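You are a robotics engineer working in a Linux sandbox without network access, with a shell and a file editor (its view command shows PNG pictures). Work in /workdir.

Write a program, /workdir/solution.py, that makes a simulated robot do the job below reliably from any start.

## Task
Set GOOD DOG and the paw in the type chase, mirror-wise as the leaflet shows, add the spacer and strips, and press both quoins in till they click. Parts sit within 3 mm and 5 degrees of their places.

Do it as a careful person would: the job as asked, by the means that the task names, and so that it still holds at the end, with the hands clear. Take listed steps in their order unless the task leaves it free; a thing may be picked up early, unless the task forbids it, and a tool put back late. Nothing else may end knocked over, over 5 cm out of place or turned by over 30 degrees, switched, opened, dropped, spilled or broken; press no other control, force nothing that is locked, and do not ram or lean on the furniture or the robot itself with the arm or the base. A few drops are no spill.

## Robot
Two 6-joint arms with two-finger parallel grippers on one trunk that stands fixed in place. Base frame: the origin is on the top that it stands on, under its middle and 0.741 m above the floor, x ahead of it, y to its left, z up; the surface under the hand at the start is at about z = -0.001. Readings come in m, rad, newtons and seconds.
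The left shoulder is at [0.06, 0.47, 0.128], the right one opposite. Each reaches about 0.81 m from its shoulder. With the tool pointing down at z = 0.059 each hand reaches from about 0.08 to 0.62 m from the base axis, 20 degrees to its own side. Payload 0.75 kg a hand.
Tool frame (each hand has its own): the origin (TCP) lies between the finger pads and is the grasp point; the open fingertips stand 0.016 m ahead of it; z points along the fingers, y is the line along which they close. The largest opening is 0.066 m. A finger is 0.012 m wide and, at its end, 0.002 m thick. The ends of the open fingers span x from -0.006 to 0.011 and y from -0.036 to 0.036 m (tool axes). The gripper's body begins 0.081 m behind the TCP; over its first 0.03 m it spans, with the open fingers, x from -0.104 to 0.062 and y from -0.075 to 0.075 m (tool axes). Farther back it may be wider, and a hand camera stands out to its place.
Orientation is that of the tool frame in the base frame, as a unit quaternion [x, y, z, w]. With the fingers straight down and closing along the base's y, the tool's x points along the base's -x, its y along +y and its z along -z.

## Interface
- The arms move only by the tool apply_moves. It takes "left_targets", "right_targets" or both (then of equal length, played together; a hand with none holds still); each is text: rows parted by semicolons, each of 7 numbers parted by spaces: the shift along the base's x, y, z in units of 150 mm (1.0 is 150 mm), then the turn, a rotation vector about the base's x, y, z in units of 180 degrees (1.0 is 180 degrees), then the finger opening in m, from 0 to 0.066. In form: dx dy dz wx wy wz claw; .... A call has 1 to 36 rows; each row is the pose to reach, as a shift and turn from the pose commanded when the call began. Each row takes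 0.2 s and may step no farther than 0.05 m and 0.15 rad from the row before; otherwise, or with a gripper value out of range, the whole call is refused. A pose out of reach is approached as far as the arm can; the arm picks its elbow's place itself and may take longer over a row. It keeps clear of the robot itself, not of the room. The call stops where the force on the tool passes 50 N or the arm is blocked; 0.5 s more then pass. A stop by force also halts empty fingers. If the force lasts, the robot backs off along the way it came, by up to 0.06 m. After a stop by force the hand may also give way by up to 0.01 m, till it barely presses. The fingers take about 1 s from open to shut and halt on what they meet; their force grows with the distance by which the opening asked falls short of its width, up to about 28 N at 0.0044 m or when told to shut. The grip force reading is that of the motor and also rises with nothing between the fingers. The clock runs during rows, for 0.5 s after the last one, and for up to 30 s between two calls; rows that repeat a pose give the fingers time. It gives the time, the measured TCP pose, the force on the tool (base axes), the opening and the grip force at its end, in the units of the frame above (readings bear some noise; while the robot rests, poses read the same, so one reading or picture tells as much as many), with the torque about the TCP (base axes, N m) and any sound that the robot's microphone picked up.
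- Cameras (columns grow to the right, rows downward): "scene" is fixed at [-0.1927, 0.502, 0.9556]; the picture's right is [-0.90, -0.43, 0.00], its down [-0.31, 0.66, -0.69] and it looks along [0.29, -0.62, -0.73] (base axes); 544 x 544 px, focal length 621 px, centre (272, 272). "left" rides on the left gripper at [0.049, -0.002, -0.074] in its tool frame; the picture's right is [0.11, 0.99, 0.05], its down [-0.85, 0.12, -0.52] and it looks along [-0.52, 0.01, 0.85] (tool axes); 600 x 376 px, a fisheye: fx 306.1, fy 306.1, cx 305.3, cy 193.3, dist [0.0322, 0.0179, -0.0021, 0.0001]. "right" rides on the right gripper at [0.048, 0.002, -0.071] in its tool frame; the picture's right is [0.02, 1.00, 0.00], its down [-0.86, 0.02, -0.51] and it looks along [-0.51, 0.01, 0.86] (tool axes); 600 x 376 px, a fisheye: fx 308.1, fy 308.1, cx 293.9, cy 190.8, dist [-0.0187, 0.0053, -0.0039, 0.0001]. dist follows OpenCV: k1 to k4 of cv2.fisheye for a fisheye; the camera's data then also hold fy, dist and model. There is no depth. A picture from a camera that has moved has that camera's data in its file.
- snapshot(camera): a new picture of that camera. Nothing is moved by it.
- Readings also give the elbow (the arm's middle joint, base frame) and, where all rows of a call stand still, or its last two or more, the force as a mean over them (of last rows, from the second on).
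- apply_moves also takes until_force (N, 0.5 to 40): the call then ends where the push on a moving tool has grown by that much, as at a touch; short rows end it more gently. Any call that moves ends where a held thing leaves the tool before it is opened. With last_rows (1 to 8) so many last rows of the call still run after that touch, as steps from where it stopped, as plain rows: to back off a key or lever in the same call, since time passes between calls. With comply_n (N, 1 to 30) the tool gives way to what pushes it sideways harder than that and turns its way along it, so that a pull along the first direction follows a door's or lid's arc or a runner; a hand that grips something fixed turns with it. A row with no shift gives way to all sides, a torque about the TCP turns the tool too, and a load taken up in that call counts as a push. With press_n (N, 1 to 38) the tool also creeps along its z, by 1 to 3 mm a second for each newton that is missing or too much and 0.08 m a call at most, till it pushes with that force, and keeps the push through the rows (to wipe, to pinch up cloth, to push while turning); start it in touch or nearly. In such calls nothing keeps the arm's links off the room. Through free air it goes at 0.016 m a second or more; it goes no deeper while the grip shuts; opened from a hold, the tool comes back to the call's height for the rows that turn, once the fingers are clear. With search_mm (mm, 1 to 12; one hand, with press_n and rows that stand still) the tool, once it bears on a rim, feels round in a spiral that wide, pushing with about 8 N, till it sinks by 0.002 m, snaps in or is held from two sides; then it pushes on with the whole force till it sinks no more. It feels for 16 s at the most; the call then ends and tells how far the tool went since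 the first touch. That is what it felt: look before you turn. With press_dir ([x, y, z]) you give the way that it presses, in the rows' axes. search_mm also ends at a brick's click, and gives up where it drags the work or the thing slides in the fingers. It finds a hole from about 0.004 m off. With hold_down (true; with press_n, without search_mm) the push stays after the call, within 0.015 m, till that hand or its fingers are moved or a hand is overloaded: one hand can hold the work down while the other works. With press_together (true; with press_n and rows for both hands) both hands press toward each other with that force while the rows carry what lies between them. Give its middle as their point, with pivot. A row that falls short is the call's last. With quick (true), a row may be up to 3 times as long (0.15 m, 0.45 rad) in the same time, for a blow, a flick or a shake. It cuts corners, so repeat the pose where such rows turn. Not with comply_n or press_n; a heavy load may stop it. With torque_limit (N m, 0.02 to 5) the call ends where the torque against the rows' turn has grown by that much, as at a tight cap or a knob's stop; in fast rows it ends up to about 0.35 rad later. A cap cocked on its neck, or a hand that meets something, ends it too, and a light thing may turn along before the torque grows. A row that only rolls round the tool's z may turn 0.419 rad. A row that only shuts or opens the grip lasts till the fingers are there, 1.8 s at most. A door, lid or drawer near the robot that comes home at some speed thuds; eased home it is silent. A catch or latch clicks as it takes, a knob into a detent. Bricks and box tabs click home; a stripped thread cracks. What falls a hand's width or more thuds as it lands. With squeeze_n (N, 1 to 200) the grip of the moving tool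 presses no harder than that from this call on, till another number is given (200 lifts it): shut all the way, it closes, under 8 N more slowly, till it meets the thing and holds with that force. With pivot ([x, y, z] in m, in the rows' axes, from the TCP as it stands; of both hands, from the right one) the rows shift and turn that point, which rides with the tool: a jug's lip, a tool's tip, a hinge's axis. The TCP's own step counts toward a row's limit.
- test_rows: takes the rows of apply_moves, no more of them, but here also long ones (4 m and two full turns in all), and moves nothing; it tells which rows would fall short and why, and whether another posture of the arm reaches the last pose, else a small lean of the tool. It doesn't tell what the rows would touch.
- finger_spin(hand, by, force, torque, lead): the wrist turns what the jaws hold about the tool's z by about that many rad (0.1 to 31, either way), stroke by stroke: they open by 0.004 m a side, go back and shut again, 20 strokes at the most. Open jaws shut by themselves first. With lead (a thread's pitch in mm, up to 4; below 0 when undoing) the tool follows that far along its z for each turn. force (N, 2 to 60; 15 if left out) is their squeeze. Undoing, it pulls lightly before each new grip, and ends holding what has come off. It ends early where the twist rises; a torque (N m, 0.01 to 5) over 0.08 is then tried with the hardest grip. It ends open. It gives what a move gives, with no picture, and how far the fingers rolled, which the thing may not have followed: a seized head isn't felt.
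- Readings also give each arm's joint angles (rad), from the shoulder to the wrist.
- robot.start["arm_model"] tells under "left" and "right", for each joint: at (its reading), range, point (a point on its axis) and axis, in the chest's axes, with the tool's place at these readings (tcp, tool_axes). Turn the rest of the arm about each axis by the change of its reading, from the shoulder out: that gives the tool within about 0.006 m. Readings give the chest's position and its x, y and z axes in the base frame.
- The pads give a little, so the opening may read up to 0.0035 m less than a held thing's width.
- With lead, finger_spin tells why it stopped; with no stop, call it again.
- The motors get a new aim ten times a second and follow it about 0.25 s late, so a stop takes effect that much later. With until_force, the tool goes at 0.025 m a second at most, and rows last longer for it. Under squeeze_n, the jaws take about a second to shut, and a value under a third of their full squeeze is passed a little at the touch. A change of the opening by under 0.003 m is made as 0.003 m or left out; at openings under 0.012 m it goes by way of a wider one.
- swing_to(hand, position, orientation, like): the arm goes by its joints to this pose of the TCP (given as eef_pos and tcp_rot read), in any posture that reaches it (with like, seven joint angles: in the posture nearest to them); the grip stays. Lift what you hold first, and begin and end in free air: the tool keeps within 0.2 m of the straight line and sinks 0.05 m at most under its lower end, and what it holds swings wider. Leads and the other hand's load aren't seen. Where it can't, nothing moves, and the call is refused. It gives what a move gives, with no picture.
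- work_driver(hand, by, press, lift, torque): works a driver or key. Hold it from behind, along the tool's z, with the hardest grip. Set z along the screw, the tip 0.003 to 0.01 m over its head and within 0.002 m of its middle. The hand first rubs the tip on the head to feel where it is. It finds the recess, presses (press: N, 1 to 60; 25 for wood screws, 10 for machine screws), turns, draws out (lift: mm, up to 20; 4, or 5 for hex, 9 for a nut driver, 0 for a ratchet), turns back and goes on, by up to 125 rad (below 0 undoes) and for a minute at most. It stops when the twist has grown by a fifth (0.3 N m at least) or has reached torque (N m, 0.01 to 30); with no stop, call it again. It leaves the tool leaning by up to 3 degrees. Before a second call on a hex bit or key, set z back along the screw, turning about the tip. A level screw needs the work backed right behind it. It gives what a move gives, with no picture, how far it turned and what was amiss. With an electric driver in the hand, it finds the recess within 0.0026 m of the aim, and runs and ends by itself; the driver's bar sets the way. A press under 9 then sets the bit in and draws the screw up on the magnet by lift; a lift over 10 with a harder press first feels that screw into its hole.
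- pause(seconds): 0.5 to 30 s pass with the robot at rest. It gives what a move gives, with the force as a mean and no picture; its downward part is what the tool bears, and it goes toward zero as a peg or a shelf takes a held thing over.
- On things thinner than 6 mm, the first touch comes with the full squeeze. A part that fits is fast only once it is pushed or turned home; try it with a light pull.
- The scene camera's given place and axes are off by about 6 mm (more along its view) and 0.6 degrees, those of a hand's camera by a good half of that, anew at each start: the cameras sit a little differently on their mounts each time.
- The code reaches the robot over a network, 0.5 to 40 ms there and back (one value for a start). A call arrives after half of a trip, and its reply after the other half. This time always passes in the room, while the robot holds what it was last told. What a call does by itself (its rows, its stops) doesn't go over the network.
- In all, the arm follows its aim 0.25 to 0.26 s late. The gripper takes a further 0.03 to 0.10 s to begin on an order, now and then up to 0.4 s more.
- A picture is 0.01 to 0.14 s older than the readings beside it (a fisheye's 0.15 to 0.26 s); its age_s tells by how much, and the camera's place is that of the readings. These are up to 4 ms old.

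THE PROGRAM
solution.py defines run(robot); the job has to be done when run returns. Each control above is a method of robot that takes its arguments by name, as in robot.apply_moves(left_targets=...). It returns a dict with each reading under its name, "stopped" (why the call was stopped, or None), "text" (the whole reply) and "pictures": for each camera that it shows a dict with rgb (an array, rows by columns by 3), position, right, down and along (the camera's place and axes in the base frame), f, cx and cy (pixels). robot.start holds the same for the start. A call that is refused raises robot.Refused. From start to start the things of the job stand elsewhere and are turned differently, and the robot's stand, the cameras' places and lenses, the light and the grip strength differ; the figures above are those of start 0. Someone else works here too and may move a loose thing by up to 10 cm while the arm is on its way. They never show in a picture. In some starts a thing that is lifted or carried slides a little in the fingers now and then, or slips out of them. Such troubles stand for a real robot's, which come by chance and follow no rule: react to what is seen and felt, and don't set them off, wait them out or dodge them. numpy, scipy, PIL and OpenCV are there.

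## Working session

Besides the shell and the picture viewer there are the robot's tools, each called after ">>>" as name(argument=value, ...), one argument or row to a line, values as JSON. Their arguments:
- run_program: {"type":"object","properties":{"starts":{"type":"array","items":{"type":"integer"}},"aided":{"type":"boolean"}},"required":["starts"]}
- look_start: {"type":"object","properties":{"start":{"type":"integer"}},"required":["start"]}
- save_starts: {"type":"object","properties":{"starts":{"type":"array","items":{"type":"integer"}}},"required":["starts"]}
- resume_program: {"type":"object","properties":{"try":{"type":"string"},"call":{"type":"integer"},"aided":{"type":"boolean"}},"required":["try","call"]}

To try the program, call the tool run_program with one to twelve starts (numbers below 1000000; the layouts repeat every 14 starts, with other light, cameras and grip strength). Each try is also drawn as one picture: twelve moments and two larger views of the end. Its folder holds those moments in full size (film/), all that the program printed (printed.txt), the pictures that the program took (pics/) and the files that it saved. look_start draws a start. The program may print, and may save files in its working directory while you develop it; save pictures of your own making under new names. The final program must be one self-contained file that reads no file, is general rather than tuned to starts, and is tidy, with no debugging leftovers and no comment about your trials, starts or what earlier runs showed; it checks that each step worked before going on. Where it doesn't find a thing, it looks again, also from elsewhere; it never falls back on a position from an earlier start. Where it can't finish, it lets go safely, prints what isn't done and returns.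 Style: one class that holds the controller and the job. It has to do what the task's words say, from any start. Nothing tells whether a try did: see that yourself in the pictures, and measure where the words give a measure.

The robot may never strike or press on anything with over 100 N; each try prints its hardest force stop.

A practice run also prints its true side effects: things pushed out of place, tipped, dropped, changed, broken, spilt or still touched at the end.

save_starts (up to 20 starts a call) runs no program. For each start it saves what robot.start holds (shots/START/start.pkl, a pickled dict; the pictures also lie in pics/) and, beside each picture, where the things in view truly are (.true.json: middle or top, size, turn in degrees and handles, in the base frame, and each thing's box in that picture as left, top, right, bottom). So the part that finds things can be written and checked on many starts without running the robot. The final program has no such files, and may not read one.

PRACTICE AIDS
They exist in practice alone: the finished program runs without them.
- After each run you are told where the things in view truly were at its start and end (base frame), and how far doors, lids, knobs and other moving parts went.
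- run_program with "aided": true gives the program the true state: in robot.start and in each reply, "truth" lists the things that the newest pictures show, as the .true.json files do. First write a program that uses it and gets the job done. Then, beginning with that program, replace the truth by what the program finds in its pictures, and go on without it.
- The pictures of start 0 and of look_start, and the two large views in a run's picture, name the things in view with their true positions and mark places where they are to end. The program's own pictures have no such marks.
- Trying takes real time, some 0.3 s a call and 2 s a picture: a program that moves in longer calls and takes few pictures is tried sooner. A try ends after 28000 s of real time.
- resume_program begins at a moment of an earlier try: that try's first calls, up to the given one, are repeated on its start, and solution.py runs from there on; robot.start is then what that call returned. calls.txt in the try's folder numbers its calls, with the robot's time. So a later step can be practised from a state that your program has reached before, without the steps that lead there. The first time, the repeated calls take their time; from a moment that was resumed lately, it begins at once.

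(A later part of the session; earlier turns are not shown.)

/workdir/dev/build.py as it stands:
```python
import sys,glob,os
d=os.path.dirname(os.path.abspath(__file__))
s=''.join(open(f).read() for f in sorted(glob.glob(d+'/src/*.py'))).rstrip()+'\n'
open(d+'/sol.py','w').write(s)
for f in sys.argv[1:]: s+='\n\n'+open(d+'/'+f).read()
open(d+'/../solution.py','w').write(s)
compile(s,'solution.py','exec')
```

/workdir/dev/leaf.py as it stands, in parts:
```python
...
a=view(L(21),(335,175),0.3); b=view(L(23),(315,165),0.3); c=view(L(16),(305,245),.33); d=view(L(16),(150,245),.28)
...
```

>>> run_program(
  starts=[201,202,203,204,205,206,207],
)

```text
start 201: the program ran to its end; ended at 987 s after 516 calls; force stops 0; side effects: none; picture: runs/031_start201/film.png
truly, at the start (base frame, m): letter d block middle [0.114, -0.323, 0.003], turned -84.0 degrees; letter o block middle [0.202, -0.149, 0.003], turned 15.0 degrees; letter o block middle [0.155, -0.275, 0.003], turned 111.0 degrees; letter g block middle [0.272, -0.054, 0.003], turned -82.0 degrees; paw type block middle [0.169, -0.203, 0.003], turned 115.0 degrees; letter g block middle [0.321, -0.055, 0.003], turned -150.0 degrees; letter o block middle [0.283, -0.002, 0.003], turned -98.0 degrees; letter d block middle [0.248, -0.438, 0.003], turned -8.0 degrees; blue line spacer middle [0.351, 0.042, 0.001], turned -102.0 degrees; short wooden strip middle [0.234, -0.297, 0.001], turned -131.0 degrees; long wooden strip middle [0.416, 0.042, 0.001], turned -59.0 degrees; short quoin middle [0.408, -0.27, 0.003], turned -118.0 degrees; long quoin middle [0.402, -0.393, 0.003], turned -70.0 degrees; carousel pole middle [0.282, 0.528, 0.054], turned -96.0 degrees; carousel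 pole middle [0.286, 0.564, 0.054], turned -96.0 degrees; carousel pole middle [0.246, 0.532, 0.054], turned -96.0 degrees
truly, at the end (base frame, m): letter d block middle [0.333, -0.119, 0.009], turned -96.0 degrees; letter o block middle [0.33, -0.142, 0.009], turned 84.0 degrees; letter o block middle [0.291, -0.165, 0.009], turned 84.0 degrees; letter g block middle [0.294, -0.141, 0.009], turned -96.0 degrees; paw type block middle [0.297, -0.117, 0.009], turned -96.0 degrees; letter g block middle [0.325, -0.19, 0.009], turned -96.0 degrees; letter o block middle [0.328, -0.166, 0.009], turned -96.0 degrees; letter d block middle [0.289, -0.187, 0.009], turned -96.0 degrees; blue line spacer middle [0.311, -0.153, 0.006], turned -96.0 degrees; short wooden strip middle [0.305, -0.206, 0.006], turned 174.0 degrees; long wooden strip middle [0.273, -0.156, 0.006], turned 84.0 degrees; short quoin middle [0.303, -0.22, 0.009], turned -97.0 degrees; long quoin middle [0.259, -0.151, 0.009], turned -96.0 degrees; carousel pole middle [0.282, 0.528, 0.054], turned -96.0 degrees; carousel pole middle [0.286, 0.564, 0.054], turned -96.0 degrees; carousel pole middle [0.246, 0.532, 0.054], turned -96.0 degrees
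The forme is set and both quoins have clicked.

start 202: the program ran to its end; ended at 961 s after 515 calls; force stops 0; side effects: none; picture: runs/031_start202/film.png
truly, at the start (base frame, m): letter d block middle [0.16, -0.34, 0.011], turned -63.0 degrees; letter o block middle [0.186, -0.091, 0.011], turned 6.0 degrees; letter o block middle [0.273, -0.261, 0.011], turned 104.0 degrees; letter g block middle [0.074, -0.046, 0.011], turned -102.0 degrees; paw type block middle [0.114, -0.167, 0.011], turned 96.0 degrees; letter g block middle [0.164, 0.018, 0.011], turned -174.0 degrees; letter o block middle [0.232, 0.001, 0.011], turned -63.0 degrees; letter d block middle [0.284, -0.394, 0.011], turned 3.0 degrees; blue line spacer middle [0.338, 0.021, 0.008], turned -98.0 degrees; short wooden strip middle [0.224, -0.271, 0.008], turned -86.0 degrees; long wooden strip middle [0.427, 0.018, 0.008], turned -93.0 degrees; short quoin middle [0.387, -0.247, 0.01], turned -80.0 degrees; long quoin middle [0.378, -0.421, 0.01], turned -78.0 degrees; blue card dog middle [0.28, 0.172, 0.013], turned 88.0 degrees; red card dog middle [0.232, 0.168, 0.013], turned -85.0 degrees; green card dog middle [0.184, 0.168, 0.013], turned -85.0 degrees
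truly, at the end (base frame, m): letter d block middle [0.344, -0.09, 0.017], turned -89.0 degrees; letter o block middle [0.345, -0.143, 0.017], turned -89.0 degrees; letter o block middle [0.345, -0.115, 0.017], turned 91.0 degrees; letter g block middle [0.305, -0.119, 0.017], turned -89.0 degrees; paw type block middle [0.304, -0.093, 0.017], turned -89.0 degrees; letter g block middle [0.345, -0.169, 0.017], turned -89.0 degrees; letter o block middle [0.305, -0.145, 0.017], turned -89.0 degrees; letter d block middle [0.305, -0.171, 0.017], turned -89.0 degrees; blue line spacer middle [0.325, -0.13, 0.014], turned -89.0 degrees; short wooden strip middle [0.325, -0.189, 0.014], turned 1.0 degrees; long wooden strip middle [0.284, -0.138, 0.014], turned -89.0 degrees; short quoin middle [0.325, -0.205, 0.017], turned -90.0 degrees; long quoin middle [0.268, -0.134, 0.017], turned -90.0 degrees; carousel deck middle [0.304, 0.394, 0.09], turned -89.0 degrees; leaflet middle [0.578, 0.396, 0.123], turned -89.0 degrees; yellow card dog middle [0.279, 0.257, 0.013], turned -92.0 degrees
The forme is set and both quoins have clicked.

start 203: the program ran to its end; ended at 922 s after 497 calls; force stops 0; side effects: none; picture: runs/031_start203/film.png
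truly, at the start (base frame, m): letter d block middle [0.04, -0.311, 0.001], turned -61.0 degrees; letter o block middle [0.19, -0.138, 0.001], turned 10.0 degrees; letter o block middle [0.192, -0.263, 0.001], turned 49.0 degrees; letter g block middle [0.116, -0.061, 0.001], turned -125.0 degrees; paw type block middle [0.165, -0.314, 0.001], turned 127.0 degrees; letter g block middle [0.276, 0.082, 0.001], turned -175.0 degrees; letter o block middle [0.168, -0.055, 0.001], turned -71.0 degrees; letter d block middle [0.356, -0.337, 0.001], turned 34.0 degrees; blue line spacer middle [0.333, -0.006, -0.002], turned -102.0 degrees; short wooden strip middle [0.317, -0.328, -0.002], turned -102.0 degrees; long wooden strip middle [0.396, -0.051, -0.002], turned -124.0 degrees; short quoin middle [0.383, -0.264, 0.001], turned -97.0 degrees; long quoin middle [0.311, -0.429, 0.001], turned -120.0 degrees; carousel pole middle [0.286, 0.517, 0.052], turned -97.0 degrees; carousel pole middle [0.29, 0.553, 0.052], turned -97.0 degrees; carousel pole middle [0.249, 0.521, 0.052], turned -97.0 degrees
truly, at the end (base frame, m): letter d block middle [0.282, -0.198, 0.007], turned -97.0 degrees; letter o block middle [0.323, -0.154, 0.007], turned -97.0 degrees; letter o block middle [0.32, -0.178, 0.007], turned 83.0 degrees; letter g block middle [0.317, -0.201, 0.007], turned -97.0 degrees; paw type block middle [0.29, -0.13, 0.007], turned -97.0 degrees; letter g block middle [0.288, -0.153, 0.007], turned -97.0 degrees; letter o block middle [0.285, -0.176, 0.007], turned -97.0 degrees; letter d block middle [0.326, -0.132, 0.007], turned -97.0 degrees; blue line spacer middle [0.304, -0.165, 0.004], turned -97.0 degrees; short wooden strip middle [0.298,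 -0.217, 0.004], turned -7.0 degrees; long wooden strip middle [0.267, -0.167, 0.004], turned -97.0 degrees; short quoin middle [0.296, -0.231, 0.006], turned -96.0 degrees; long quoin middle [0.254, -0.162, 0.006], turned 83.0 degrees; carousel pole middle [0.286, 0.517, 0.052], turned -97.0 degrees; carousel pole middle [0.29, 0.553, 0.052], turned -97.0 degrees; carousel pole middle [0.249, 0.521, 0.052], turned -97.0 degrees
The forme is set and both quoins have clicked.

start 204: the program ran to its end; ended at 893 s after 486 calls; force stops 0; side effects: none; picture: runs/031_start204/film.png
truly, at the start (base frame, m): letter d block middle [0.204, -0.325, 0.003], turned -114.0 degrees; letter o block middle [0.172, -0.137, 0.003], turned -30.0 degrees; letter o block middle [0.112, -0.241, 0.003], turned 64.0 degrees; letter g block middle [0.237, 0.048, 0.003], turned -75.0 degrees; paw type block middle [0.157, -0.195, 0.003], turned 81.0 degrees; letter g block middle [0.155, 0.009, 0.003], turned 175.0 degrees; letter o block middle [0.187, -0.053, 0.003], turned -79.0 degrees; letter d block middle [0.166, -0.388, 0.003], turned -17.0 degrees; blue line spacer middle [0.382, 0.021, -0.001], turned -68.0 degrees; short wooden strip middle [0.246, -0.336, -0.001], turned -96.0 degrees; long wooden strip middle [0.379, -0.122, -0.001], turned -79.0 degrees; short quoin middle [0.375, -0.305, 0.002], turned -88.0 degrees; long quoin middle [0.335, -0.452, 0.002], turned -74.0 degrees; carousel pole middle [0.325, 0.51, 0.053], turned -101.0 degrees; carousel pole middle [0.332, 0.547, 0.053], turned -101.0 degrees; carousel pole middle [0.288, 0.517, 0.053], turned -101.0 degrees
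truly, at the end (base frame, m): letter d block middle [0.327, -0.136, 0.009], turned -101.0 degrees; letter o block middle [0.323, -0.16, 0.009], turned -101.0 degrees; letter o block middle [0.28, -0.18, 0.009], turned 79.0 degrees; letter g block middle [0.285, -0.156, 0.009], turned -101.0 degrees; paw type block middle [0.29, -0.131, 0.009], turned -101.0 degrees; letter g block middle [0.314, -0.21, 0.009], turned -101.0 degrees; letter o block middle [0.318, -0.185, 0.009], turned -101.0 degrees; letter d block middle [0.276, -0.204, 0.009], turned -101.0 degrees; blue line spacer middle [0.302, -0.17, 0.005], turned -101.0 degrees; short wooden strip middle [0.291, -0.225, 0.005], turned -11.0 degrees; long wooden strip middle [0.262, -0.17, 0.005], turned -101.0 degrees; short quoin middle [0.288, -0.24, 0.008], turned -100.0 degrees; long quoin middle [0.248, -0.164, 0.008], turned -102.0 degrees; carousel pole middle [0.325, 0.51, 0.053], turned -101.0 degrees; carousel pole middle [0.332, 0.547, 0.053], turned -101.0 degrees; carousel pole middle [0.288, 0.517, 0.053], turned -101.0 degrees
The forme is set and both quoins have clicked.

start 205: the program ran to its end; ended at 925 s after 491 calls; force stops 0; side effects: none; picture: runs/031_start205/film.png
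truly, at the start (base frame, m): letter d block middle [0.211, -0.271, 0.012], turned -97.0 degrees; letter o block middle [0.272, 0.005, 0.012], turned 37.0 degrees; letter o block middle [0.2, -0.186, 0.012], turned 60.0 degrees; letter g block middle [0.147, 0.019, 0.012], turned -87.0 degrees; paw type block middle [0.136, -0.21, 0.012], turned 124.0 degrees; letter g block middle [0.267, 0.077, 0.012], turned -169.0 degrees; letter o block middle [0.212, 0.013, 0.012], turned -62.0 degrees; letter d block middle [0.277, -0.283, 0.012], turned 28.0 degrees; blue line spacer middle [0.341, 0.062, 0.009], turned -74.0 degrees; short wooden strip middle [0.352, -0.282, 0.009], turned -117.0 degrees; long wooden strip middle [0.406, 0.084, 0.009], turned -85.0 degrees; short quoin middle [0.414, -0.281, 0.012], turned -119.0 degrees; long quoin middle [0.427, -0.349, 0.012], turned -49.0 degrees; red card dog middle [0.249, 0.188, 0.014], turned -84.0 degrees; blue card dog middle [0.297, 0.192, 0.014], turned 89.0 degrees; green card dog middle [0.201, 0.186, 0.014], turned -84.0 degrees
truly, at the end (base frame, m): letter d block middle [0.329, -0.15, 0.019], turned -88.0 degrees; letter o block middle [0.367, -0.093, 0.019], turned 92.0 degrees; letter o block middle [0.368, -0.121, 0.019], turned 92.0 degrees; letter g block middle [0.327, -0.098, 0.019], turned -88.0 degrees; paw type block middle [0.326, -0.071, 0.019], turned -88.0 degrees; letter g block middle [0.369, -0.148, 0.019], turned -88.0 degrees; letter o block middle [0.328, -0.124, 0.019], turned -88.0 degrees; letter d block middle [0.367, -0.068, 0.019], turned -88.0 degrees; blue line spacer middle [0.348, -0.109, 0.015], turned -88.0 degrees; short wooden strip middle [0.349, -0.169, 0.015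], turned 2.0 degrees; long wooden strip middle [0.306, -0.118, 0.015], turned -88.0 degrees; short quoin middle [0.349, -0.185, 0.018], turned -89.0 degrees; long quoin middle [0.29, -0.114, 0.018], turned -89.0 degrees; carousel deck middle [0.317, 0.414, 0.091], turned -88.0 degrees; carousel pole middle [0.225, 0.561, 0.06], turned -88.0 degrees; carousel pole middle [0.189, 0.56, 0.06], turned -88.0 degrees
The forme is set and both quoins have clicked.

start 206: the program ran to its end; ended at 991 s after 529 calls; force stops 0; side effects: none; picture: runs/031_start206/film.png
truly, at the start (base frame, m): letter d block middle [0.128, -0.314, 0.001], turned -106.0 degrees; letter o block middle [0.257, -0.117, 0.001], turned -22.0 degrees; letter o block middle [0.197, -0.271, 0.001], turned 89.0 degrees; letter g block middle [0.332, 0.053, 0.001], turned -83.0 degrees; paw type block middle [0.155, -0.247, 0.001], turned 105.0 degrees; letter g block middle [0.226, -0.041, 0.001], turned -166.0 degrees; letter o block middle [0.18, -0.114, 0.001], turned -81.0 degrees; letter d block middle [0.318, -0.421, 0.001], turned 12.0 degrees; blue line spacer middle [0.384, -0.036, -0.002], turned -86.0 degrees; short wooden strip middle [0.384, -0.4, -0.002], turned -114.0 degrees; long wooden strip middle [0.448, -0.041, -0.002], turned -115.0 degrees; short quoin middle [0.368, -0.317, 0.001], turned -122.0 degrees; long quoin middle [0.286, -0.488, 0.001], turned -107.0 degrees; carousel pole middle [0.326, 0.49, 0.053], turned -97.0 degrees; carousel pole middle [0.33, 0.527, 0.053], turned -97.0 degrees; carousel pole middle [0.289, 0.494, 0.053], turned -97.0 degrees
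truly, at the end (base frame, m): letter d block middle [0.326, -0.224, 0.007], turned -97.0 degrees; letter o block middle [0.367, -0.18, 0.007], turned -97.0 degrees; letter o block middle [0.364, -0.204, 0.007], turned 83.0 degrees; letter g block middle [0.332, -0.179, 0.007], turned -97.0 degrees; paw type block middle [0.334, -0.156, 0.007], turned -97.0 degrees; letter g block middle [0.362, -0.228, 0.007], turned -97.0 degrees; letter o block middle [0.329, -0.202, 0.007], turned -97.0 degrees; letter d block middle [0.37, -0.158, 0.007], turned -97.0 degrees; blue line spacer middle [0.348, -0.191, 0.004], turned -97.0 degrees; short wooden strip middle [0.342, -0.243, 0.004], turned -7.0 degrees; long wooden strip middle [0.31, -0.194, 0.004], turned -97.0 degrees; short quoin middle [0.34, -0.257, 0.006], turned -98.0 degrees; long quoin middle [0.297, -0.188, 0.006], turned -97.0 degrees; carousel pole middle [0.326, 0.49, 0.053], turned -97.0 degrees; carousel pole middle [0.33, 0.527, 0.053], turned -97.0 degrees; carousel pole middle [0.289, 0.494, 0.053], turned -97.0 degrees
The forme is set and both quoins have clicked.

start 207: the program ran to its end; ended at 912 s after 474 calls; force stops 0; side effects: none; picture: runs/031_start207/film.png
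truly, at the start (base frame, m): letter d block middle [0.068, -0.242, 0.005], turned -66.0 degrees; letter o block middle [0.405, -0.112, 0.005], turned -27.0 degrees; letter o block middle [0.216, -0.299, 0.005], turned 61.0 degrees; letter g block middle [0.185, 0.055, 0.005], turned -89.0 degrees; paw type block middle [0.128, -0.268, 0.005], turned 93.0 degrees; letter g block middle [0.283, 0.083, 0.005], turned 177.0 degrees; letter o block middle [0.146, -0.124, 0.005], turned -116.0 degrees; letter d block middle [0.182, -0.361, 0.005], turned 1.0 degrees; blue line spacer middle [0.356, 0.07, 0.002], turned -97.0 degrees; short wooden strip middle [0.356, -0.272, 0.002], turned -112.0 degrees; long wooden strip middle [0.467, 0.049, 0.002], turned -115.0 degrees; short quoin middle [0.413, -0.26, 0.004], turned -90.0 degrees; long quoin middle [0.381, -0.37, 0.004], turned -69.0 degrees; carousel deck middle [0.347, 0.399, 0.084], turned -93.0 degrees; carousel pole middle [0.268, 0.552, 0.053], turned -93.0 degrees; carousel pole middle [0.27, 0.588, 0.053], turned -93.0 degrees
truly, at the end (base frame, m): letter d block middle [0.314, -0.164, 0.011], turned -93.0 degrees; letter o block middle [0.356, -0.113, 0.011], turned -93.0 degrees; letter o block middle [0.315, -0.139, 0.011], turned 87.0 degrees; letter g block middle [0.316, -0.114, 0.011], turned -93.0 degrees; paw type block middle [0.318, -0.088, 0.011], turned -93.0 degrees; letter g block middle [0.353, -0.165, 0.011], turned -93.0 degrees; letter o block middle [0.354, -0.139, 0.011], turned -93.0 degrees; letter d block middle [0.357, -0.088, 0.011], turned -93.0 degrees; blue line spacer middle [0.335, -0.126, 0.008], turned -93.0 degrees; short wooden strip middle [0.332, -0.184,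 0.008], turned 177.0 degrees; long wooden strip middle [0.295, -0.131, 0.008], turned -93.0 degrees; short quoin middle [0.331, -0.199, 0.011], turned -93.0 degrees; long quoin middle [0.28, -0.126, 0.011], turned -93.0 degrees; carousel deck middle [0.347, 0.399, 0.084], turned -93.0 degrees; carousel pole middle [0.268, 0.552, 0.053], turned -93.0 degrees; carousel pole middle [0.27, 0.588, 0.053], turned -93.0 degrees
The forme is set and both quoins have clicked.
```

View /workdir/runs/031_start202/film.png

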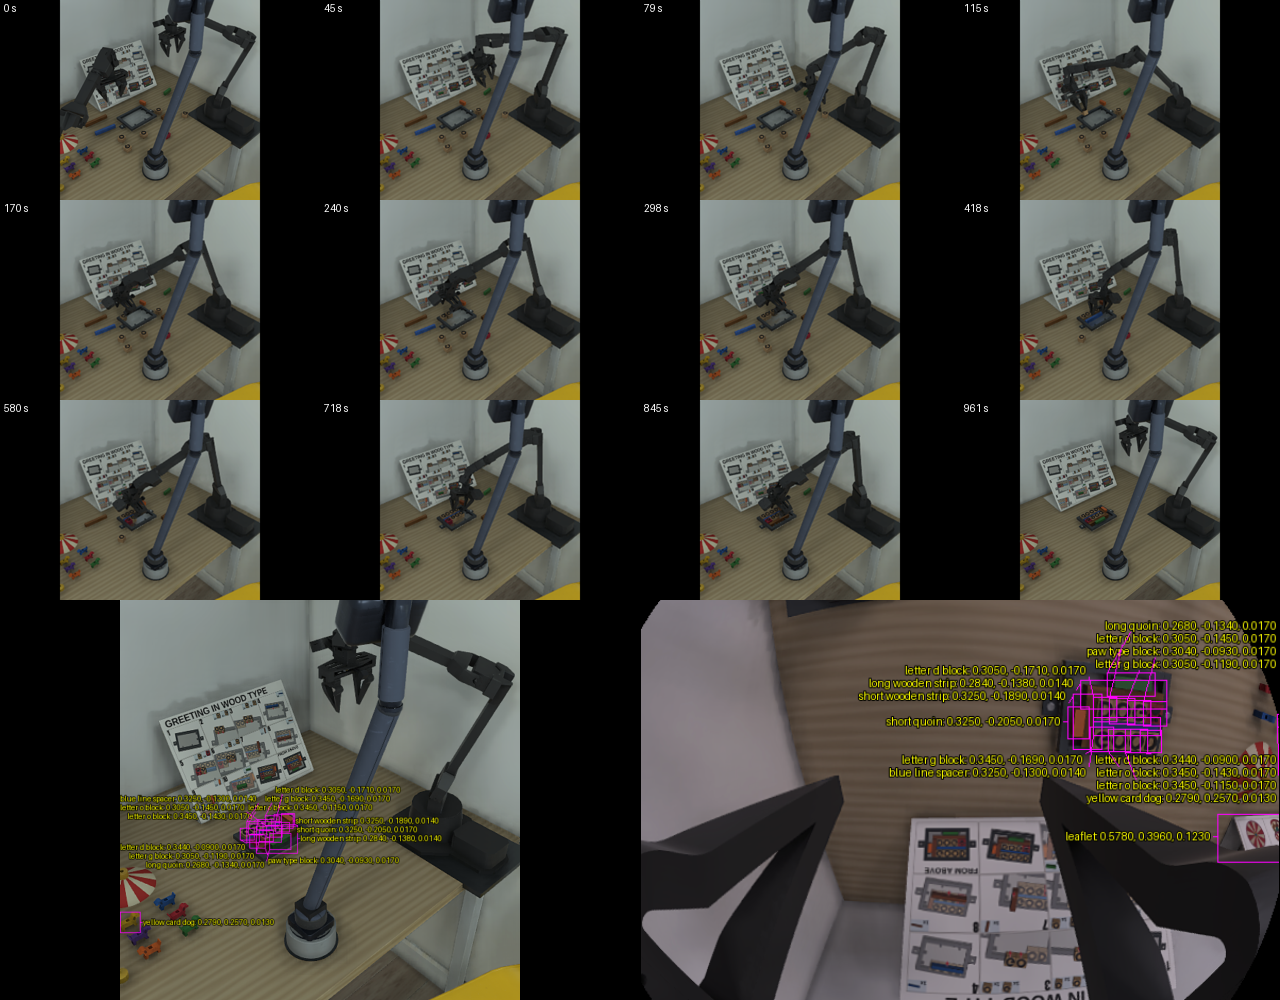

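```bash
cd /workdir; cp -r dev/src dev/src_031; cp solution.py dev/solution_031.py; ls runs/031_start202 runs/031_start202/film; ls runs/031_start202/pics | wc -l; head -c 600 runs/031_start202/calls.txt; grep -c . runs/031_start202/calls.txt; df -h /workdir | tail -1
```

```text
runs/031_start202:
calls.txt
film
film.png
pics
printed.txt
solution.py

runs/031_start202/film:
00_0s.png
01_45s.png
02_79s.png
03_115s.png
04_170s.png
05_240s.png
06_298s.png
07_418s.png
08_580s.png
09_718s.png
10_845s.png
11_961s.png
208
1 4.6 s apply_moves
2 7.7 s apply_moves
3 7.7 s snapshot
4 9.8 s apply_moves
5 9.8 s snapshot
6 12.4 s apply_moves
7 12.4 s snapshot
8 17.2 s apply_moves
9 17.2 s snapshot
10 20.0 s apply_moves
11 20.0 s snapshot
12 22.8 s apply_moves
13 22.8 s snapshot
14 25.8 s apply_moves
15 25.8 s snapshot
16 28.6 s apply_moves
17 28.6 s snapshot
18 31.2 s apply_moves
19 31.2 s snapshot
20 34.0 s apply_moves
21 34.0 s snapshot
22 38.0 s apply_moves
23 38.0 s snapshot
24 44.6 s apply_moves
25 44.6 s snapshot
26 47.2 s apply_moves
27 47.2 s snapshot
28 49.6 s apply_moves
29 49.6 s snapshot
30 52.1 s apply_mo515
/dev/vda        252G  4.2G   77G   6% /
```

```bash
cd /workdir/dev; cat > ends.py <<'E'
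import sys,glob,cv2,numpy as np
ims=[]
for d in sorted(glob.glob('/workdir/runs/%s_*'%sys.argv[1])):
    im=cv2.imread(sorted(glob.glob(d+'/pics/*right.png'))[-1]).astype(np.float32)[10:270,150:450]
    im=np.clip(255*(im/np.percentile(im,99.5))**.75,0,255).astype(np.uint8); im=cv2.resize(np.ascontiguousarray(np.rot90(im)),None,fx=1.3,fy=1.3,interpolation=cv2.INTER_CUBIC)
    cv2.putText(im,d.split('start')[-1],(4,18),0,.6,(0,255,255),2); ims.append(im)
n=4; ims+=[ims[0]*0]*(-len(ims)%n); cv2.imwrite('/workdir/v/a.png',np.vstack([np.hstack(ims[j:j+n]) for j in range(0,len(ims),n)]))
E
python3 ends.py 031; ls /workdir/v | head -40; cat leaf.py | head -20
```

```text
a.png
b.png
r.png
sc0.png
sc1.png
from cam import *
def view(c,uv,fov,n=(700,560),normal=(np.cos(.5),0,-np.sin(.5))):
    d=rays(c,[[599-uv[0],375-uv[1]]])[0]; nn=np.array(normal)
    r=np.cross(nn,[0,0,1]); r/=np.linalg.norm(r); dn=np.cross(nn,r)
    x,y=np.meshgrid(np.linspace(-1,1,n[0])*fov,np.linspace(-1,1,n[1])*fov*n[1]/n[0])
    P=np.array(c['position'])+d+x.reshape(-1,1)*r+y.reshape(-1,1)*dn
    m=proj(c,P).reshape(n[1],n[0],2).astype(np.float32)
    im=cv2.remap(c['rgb'],m,None,cv2.INTER_CUBIC)
    return np.clip(255*(im/170.)**0.7,0,255).astype(np.uint8)[:,:,::-1]
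L=lambda k:load('../runs/003_start0/pics/%03d_right'%k)
a=view(L(21),(335,175),0.3); b=view(L(23),(315,165),0.3); c=view(L(16),(305,245),.33); d=view(L(16),(150,245),.28)
cv2.imwrite('../v/a.png',np.vstack([np.hstack([a,b]),np.hstack([c,d])]))
n=(500,400)
ims=[view(L(7),(315,95),.25,n),view(L(4),(325,95),.25,n),view(L(2),(345,115),.25,n),view(L(7),(180,215),.25,n),view(L(16),(305,115),.28,n),view(L(14),(320,115),.28,n)]
cv2.imwrite('../v/b.png',np.vstack([np.hstack(ims[:3]),np.hstack(ims[3:])]))
```

View /workdir/v/a.png

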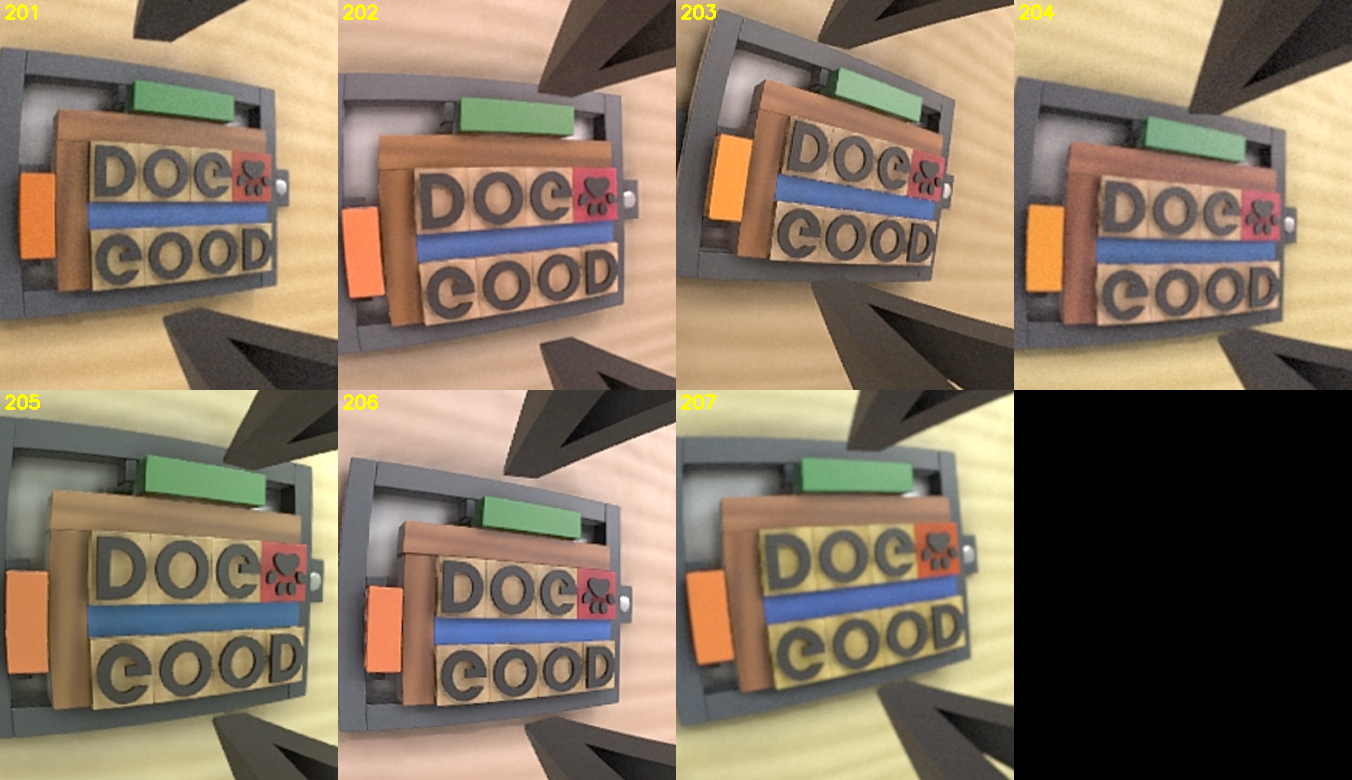

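```bash
cd /workdir/dev; sed -i 's/np.rot90(im)/np.rot90(im,-1)/' ends.py; python3 leaf.py
```

```text
(no output)
```

View /workdir/v/a.png

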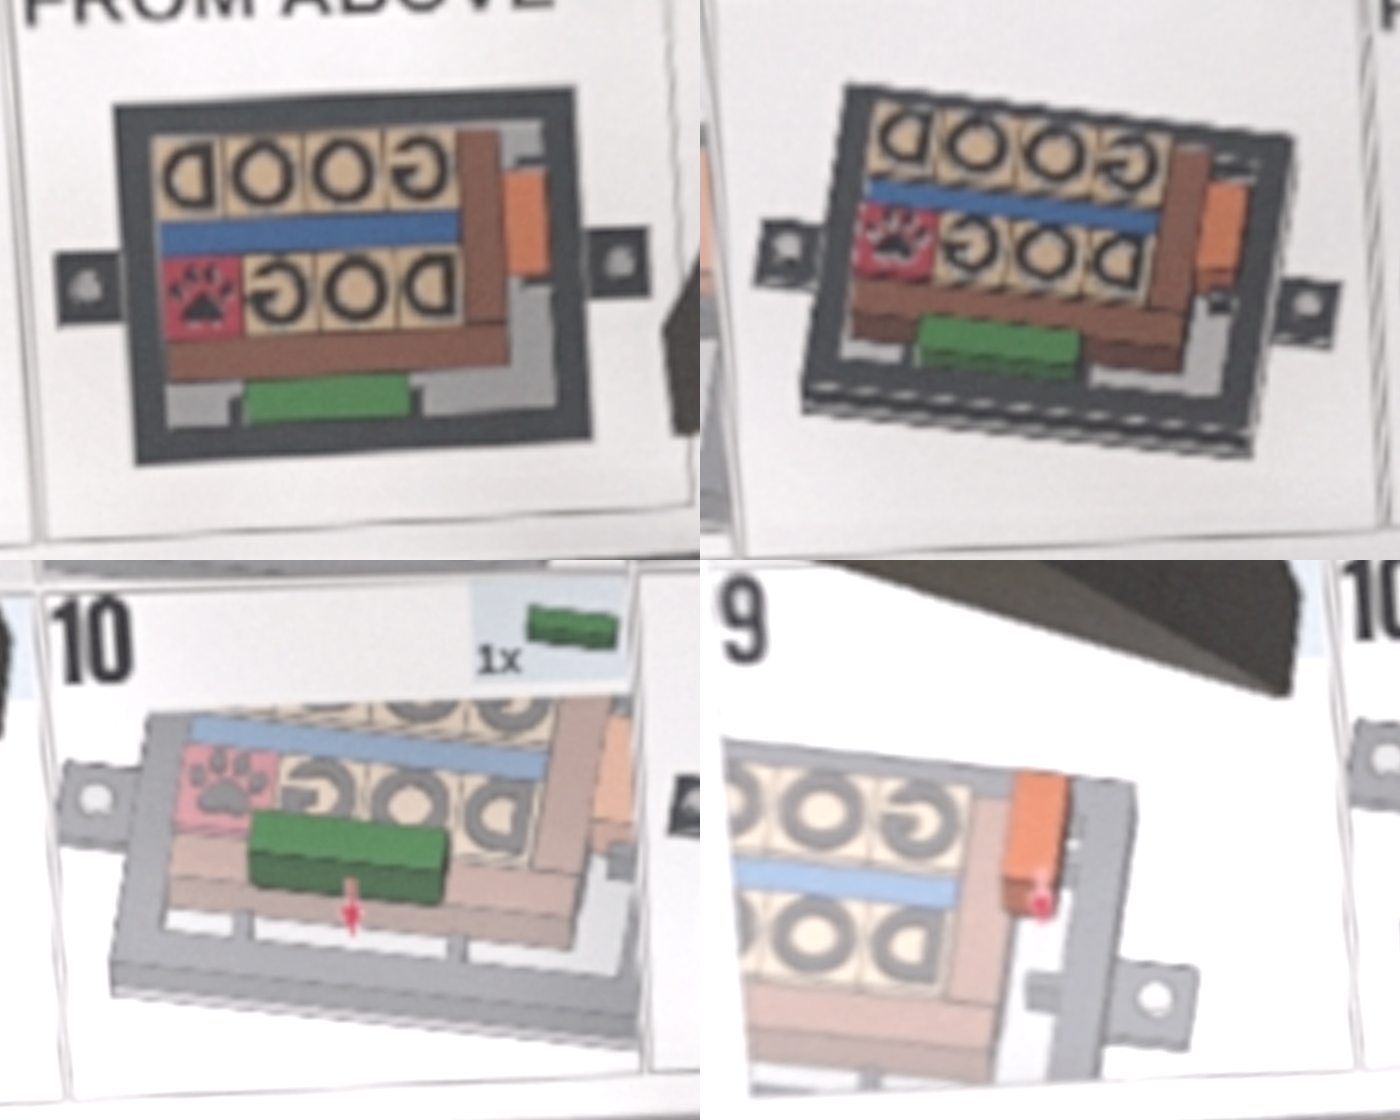

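```bash
cd /workdir/dev; python3 build.py hook.py x2.py; tail -8 ../solution.py
```

```text
def main(s):
    s.pdrop,s.pwild=PDROP
    if s.slots: s.prepare=lambda:0
    s.work()
    print([x.steps for x in s.slots],np.abs([s.offset(x,x.seen)[0] for x in s.slots if x.seen is not None]).max(0))
PDROP=0,0
```

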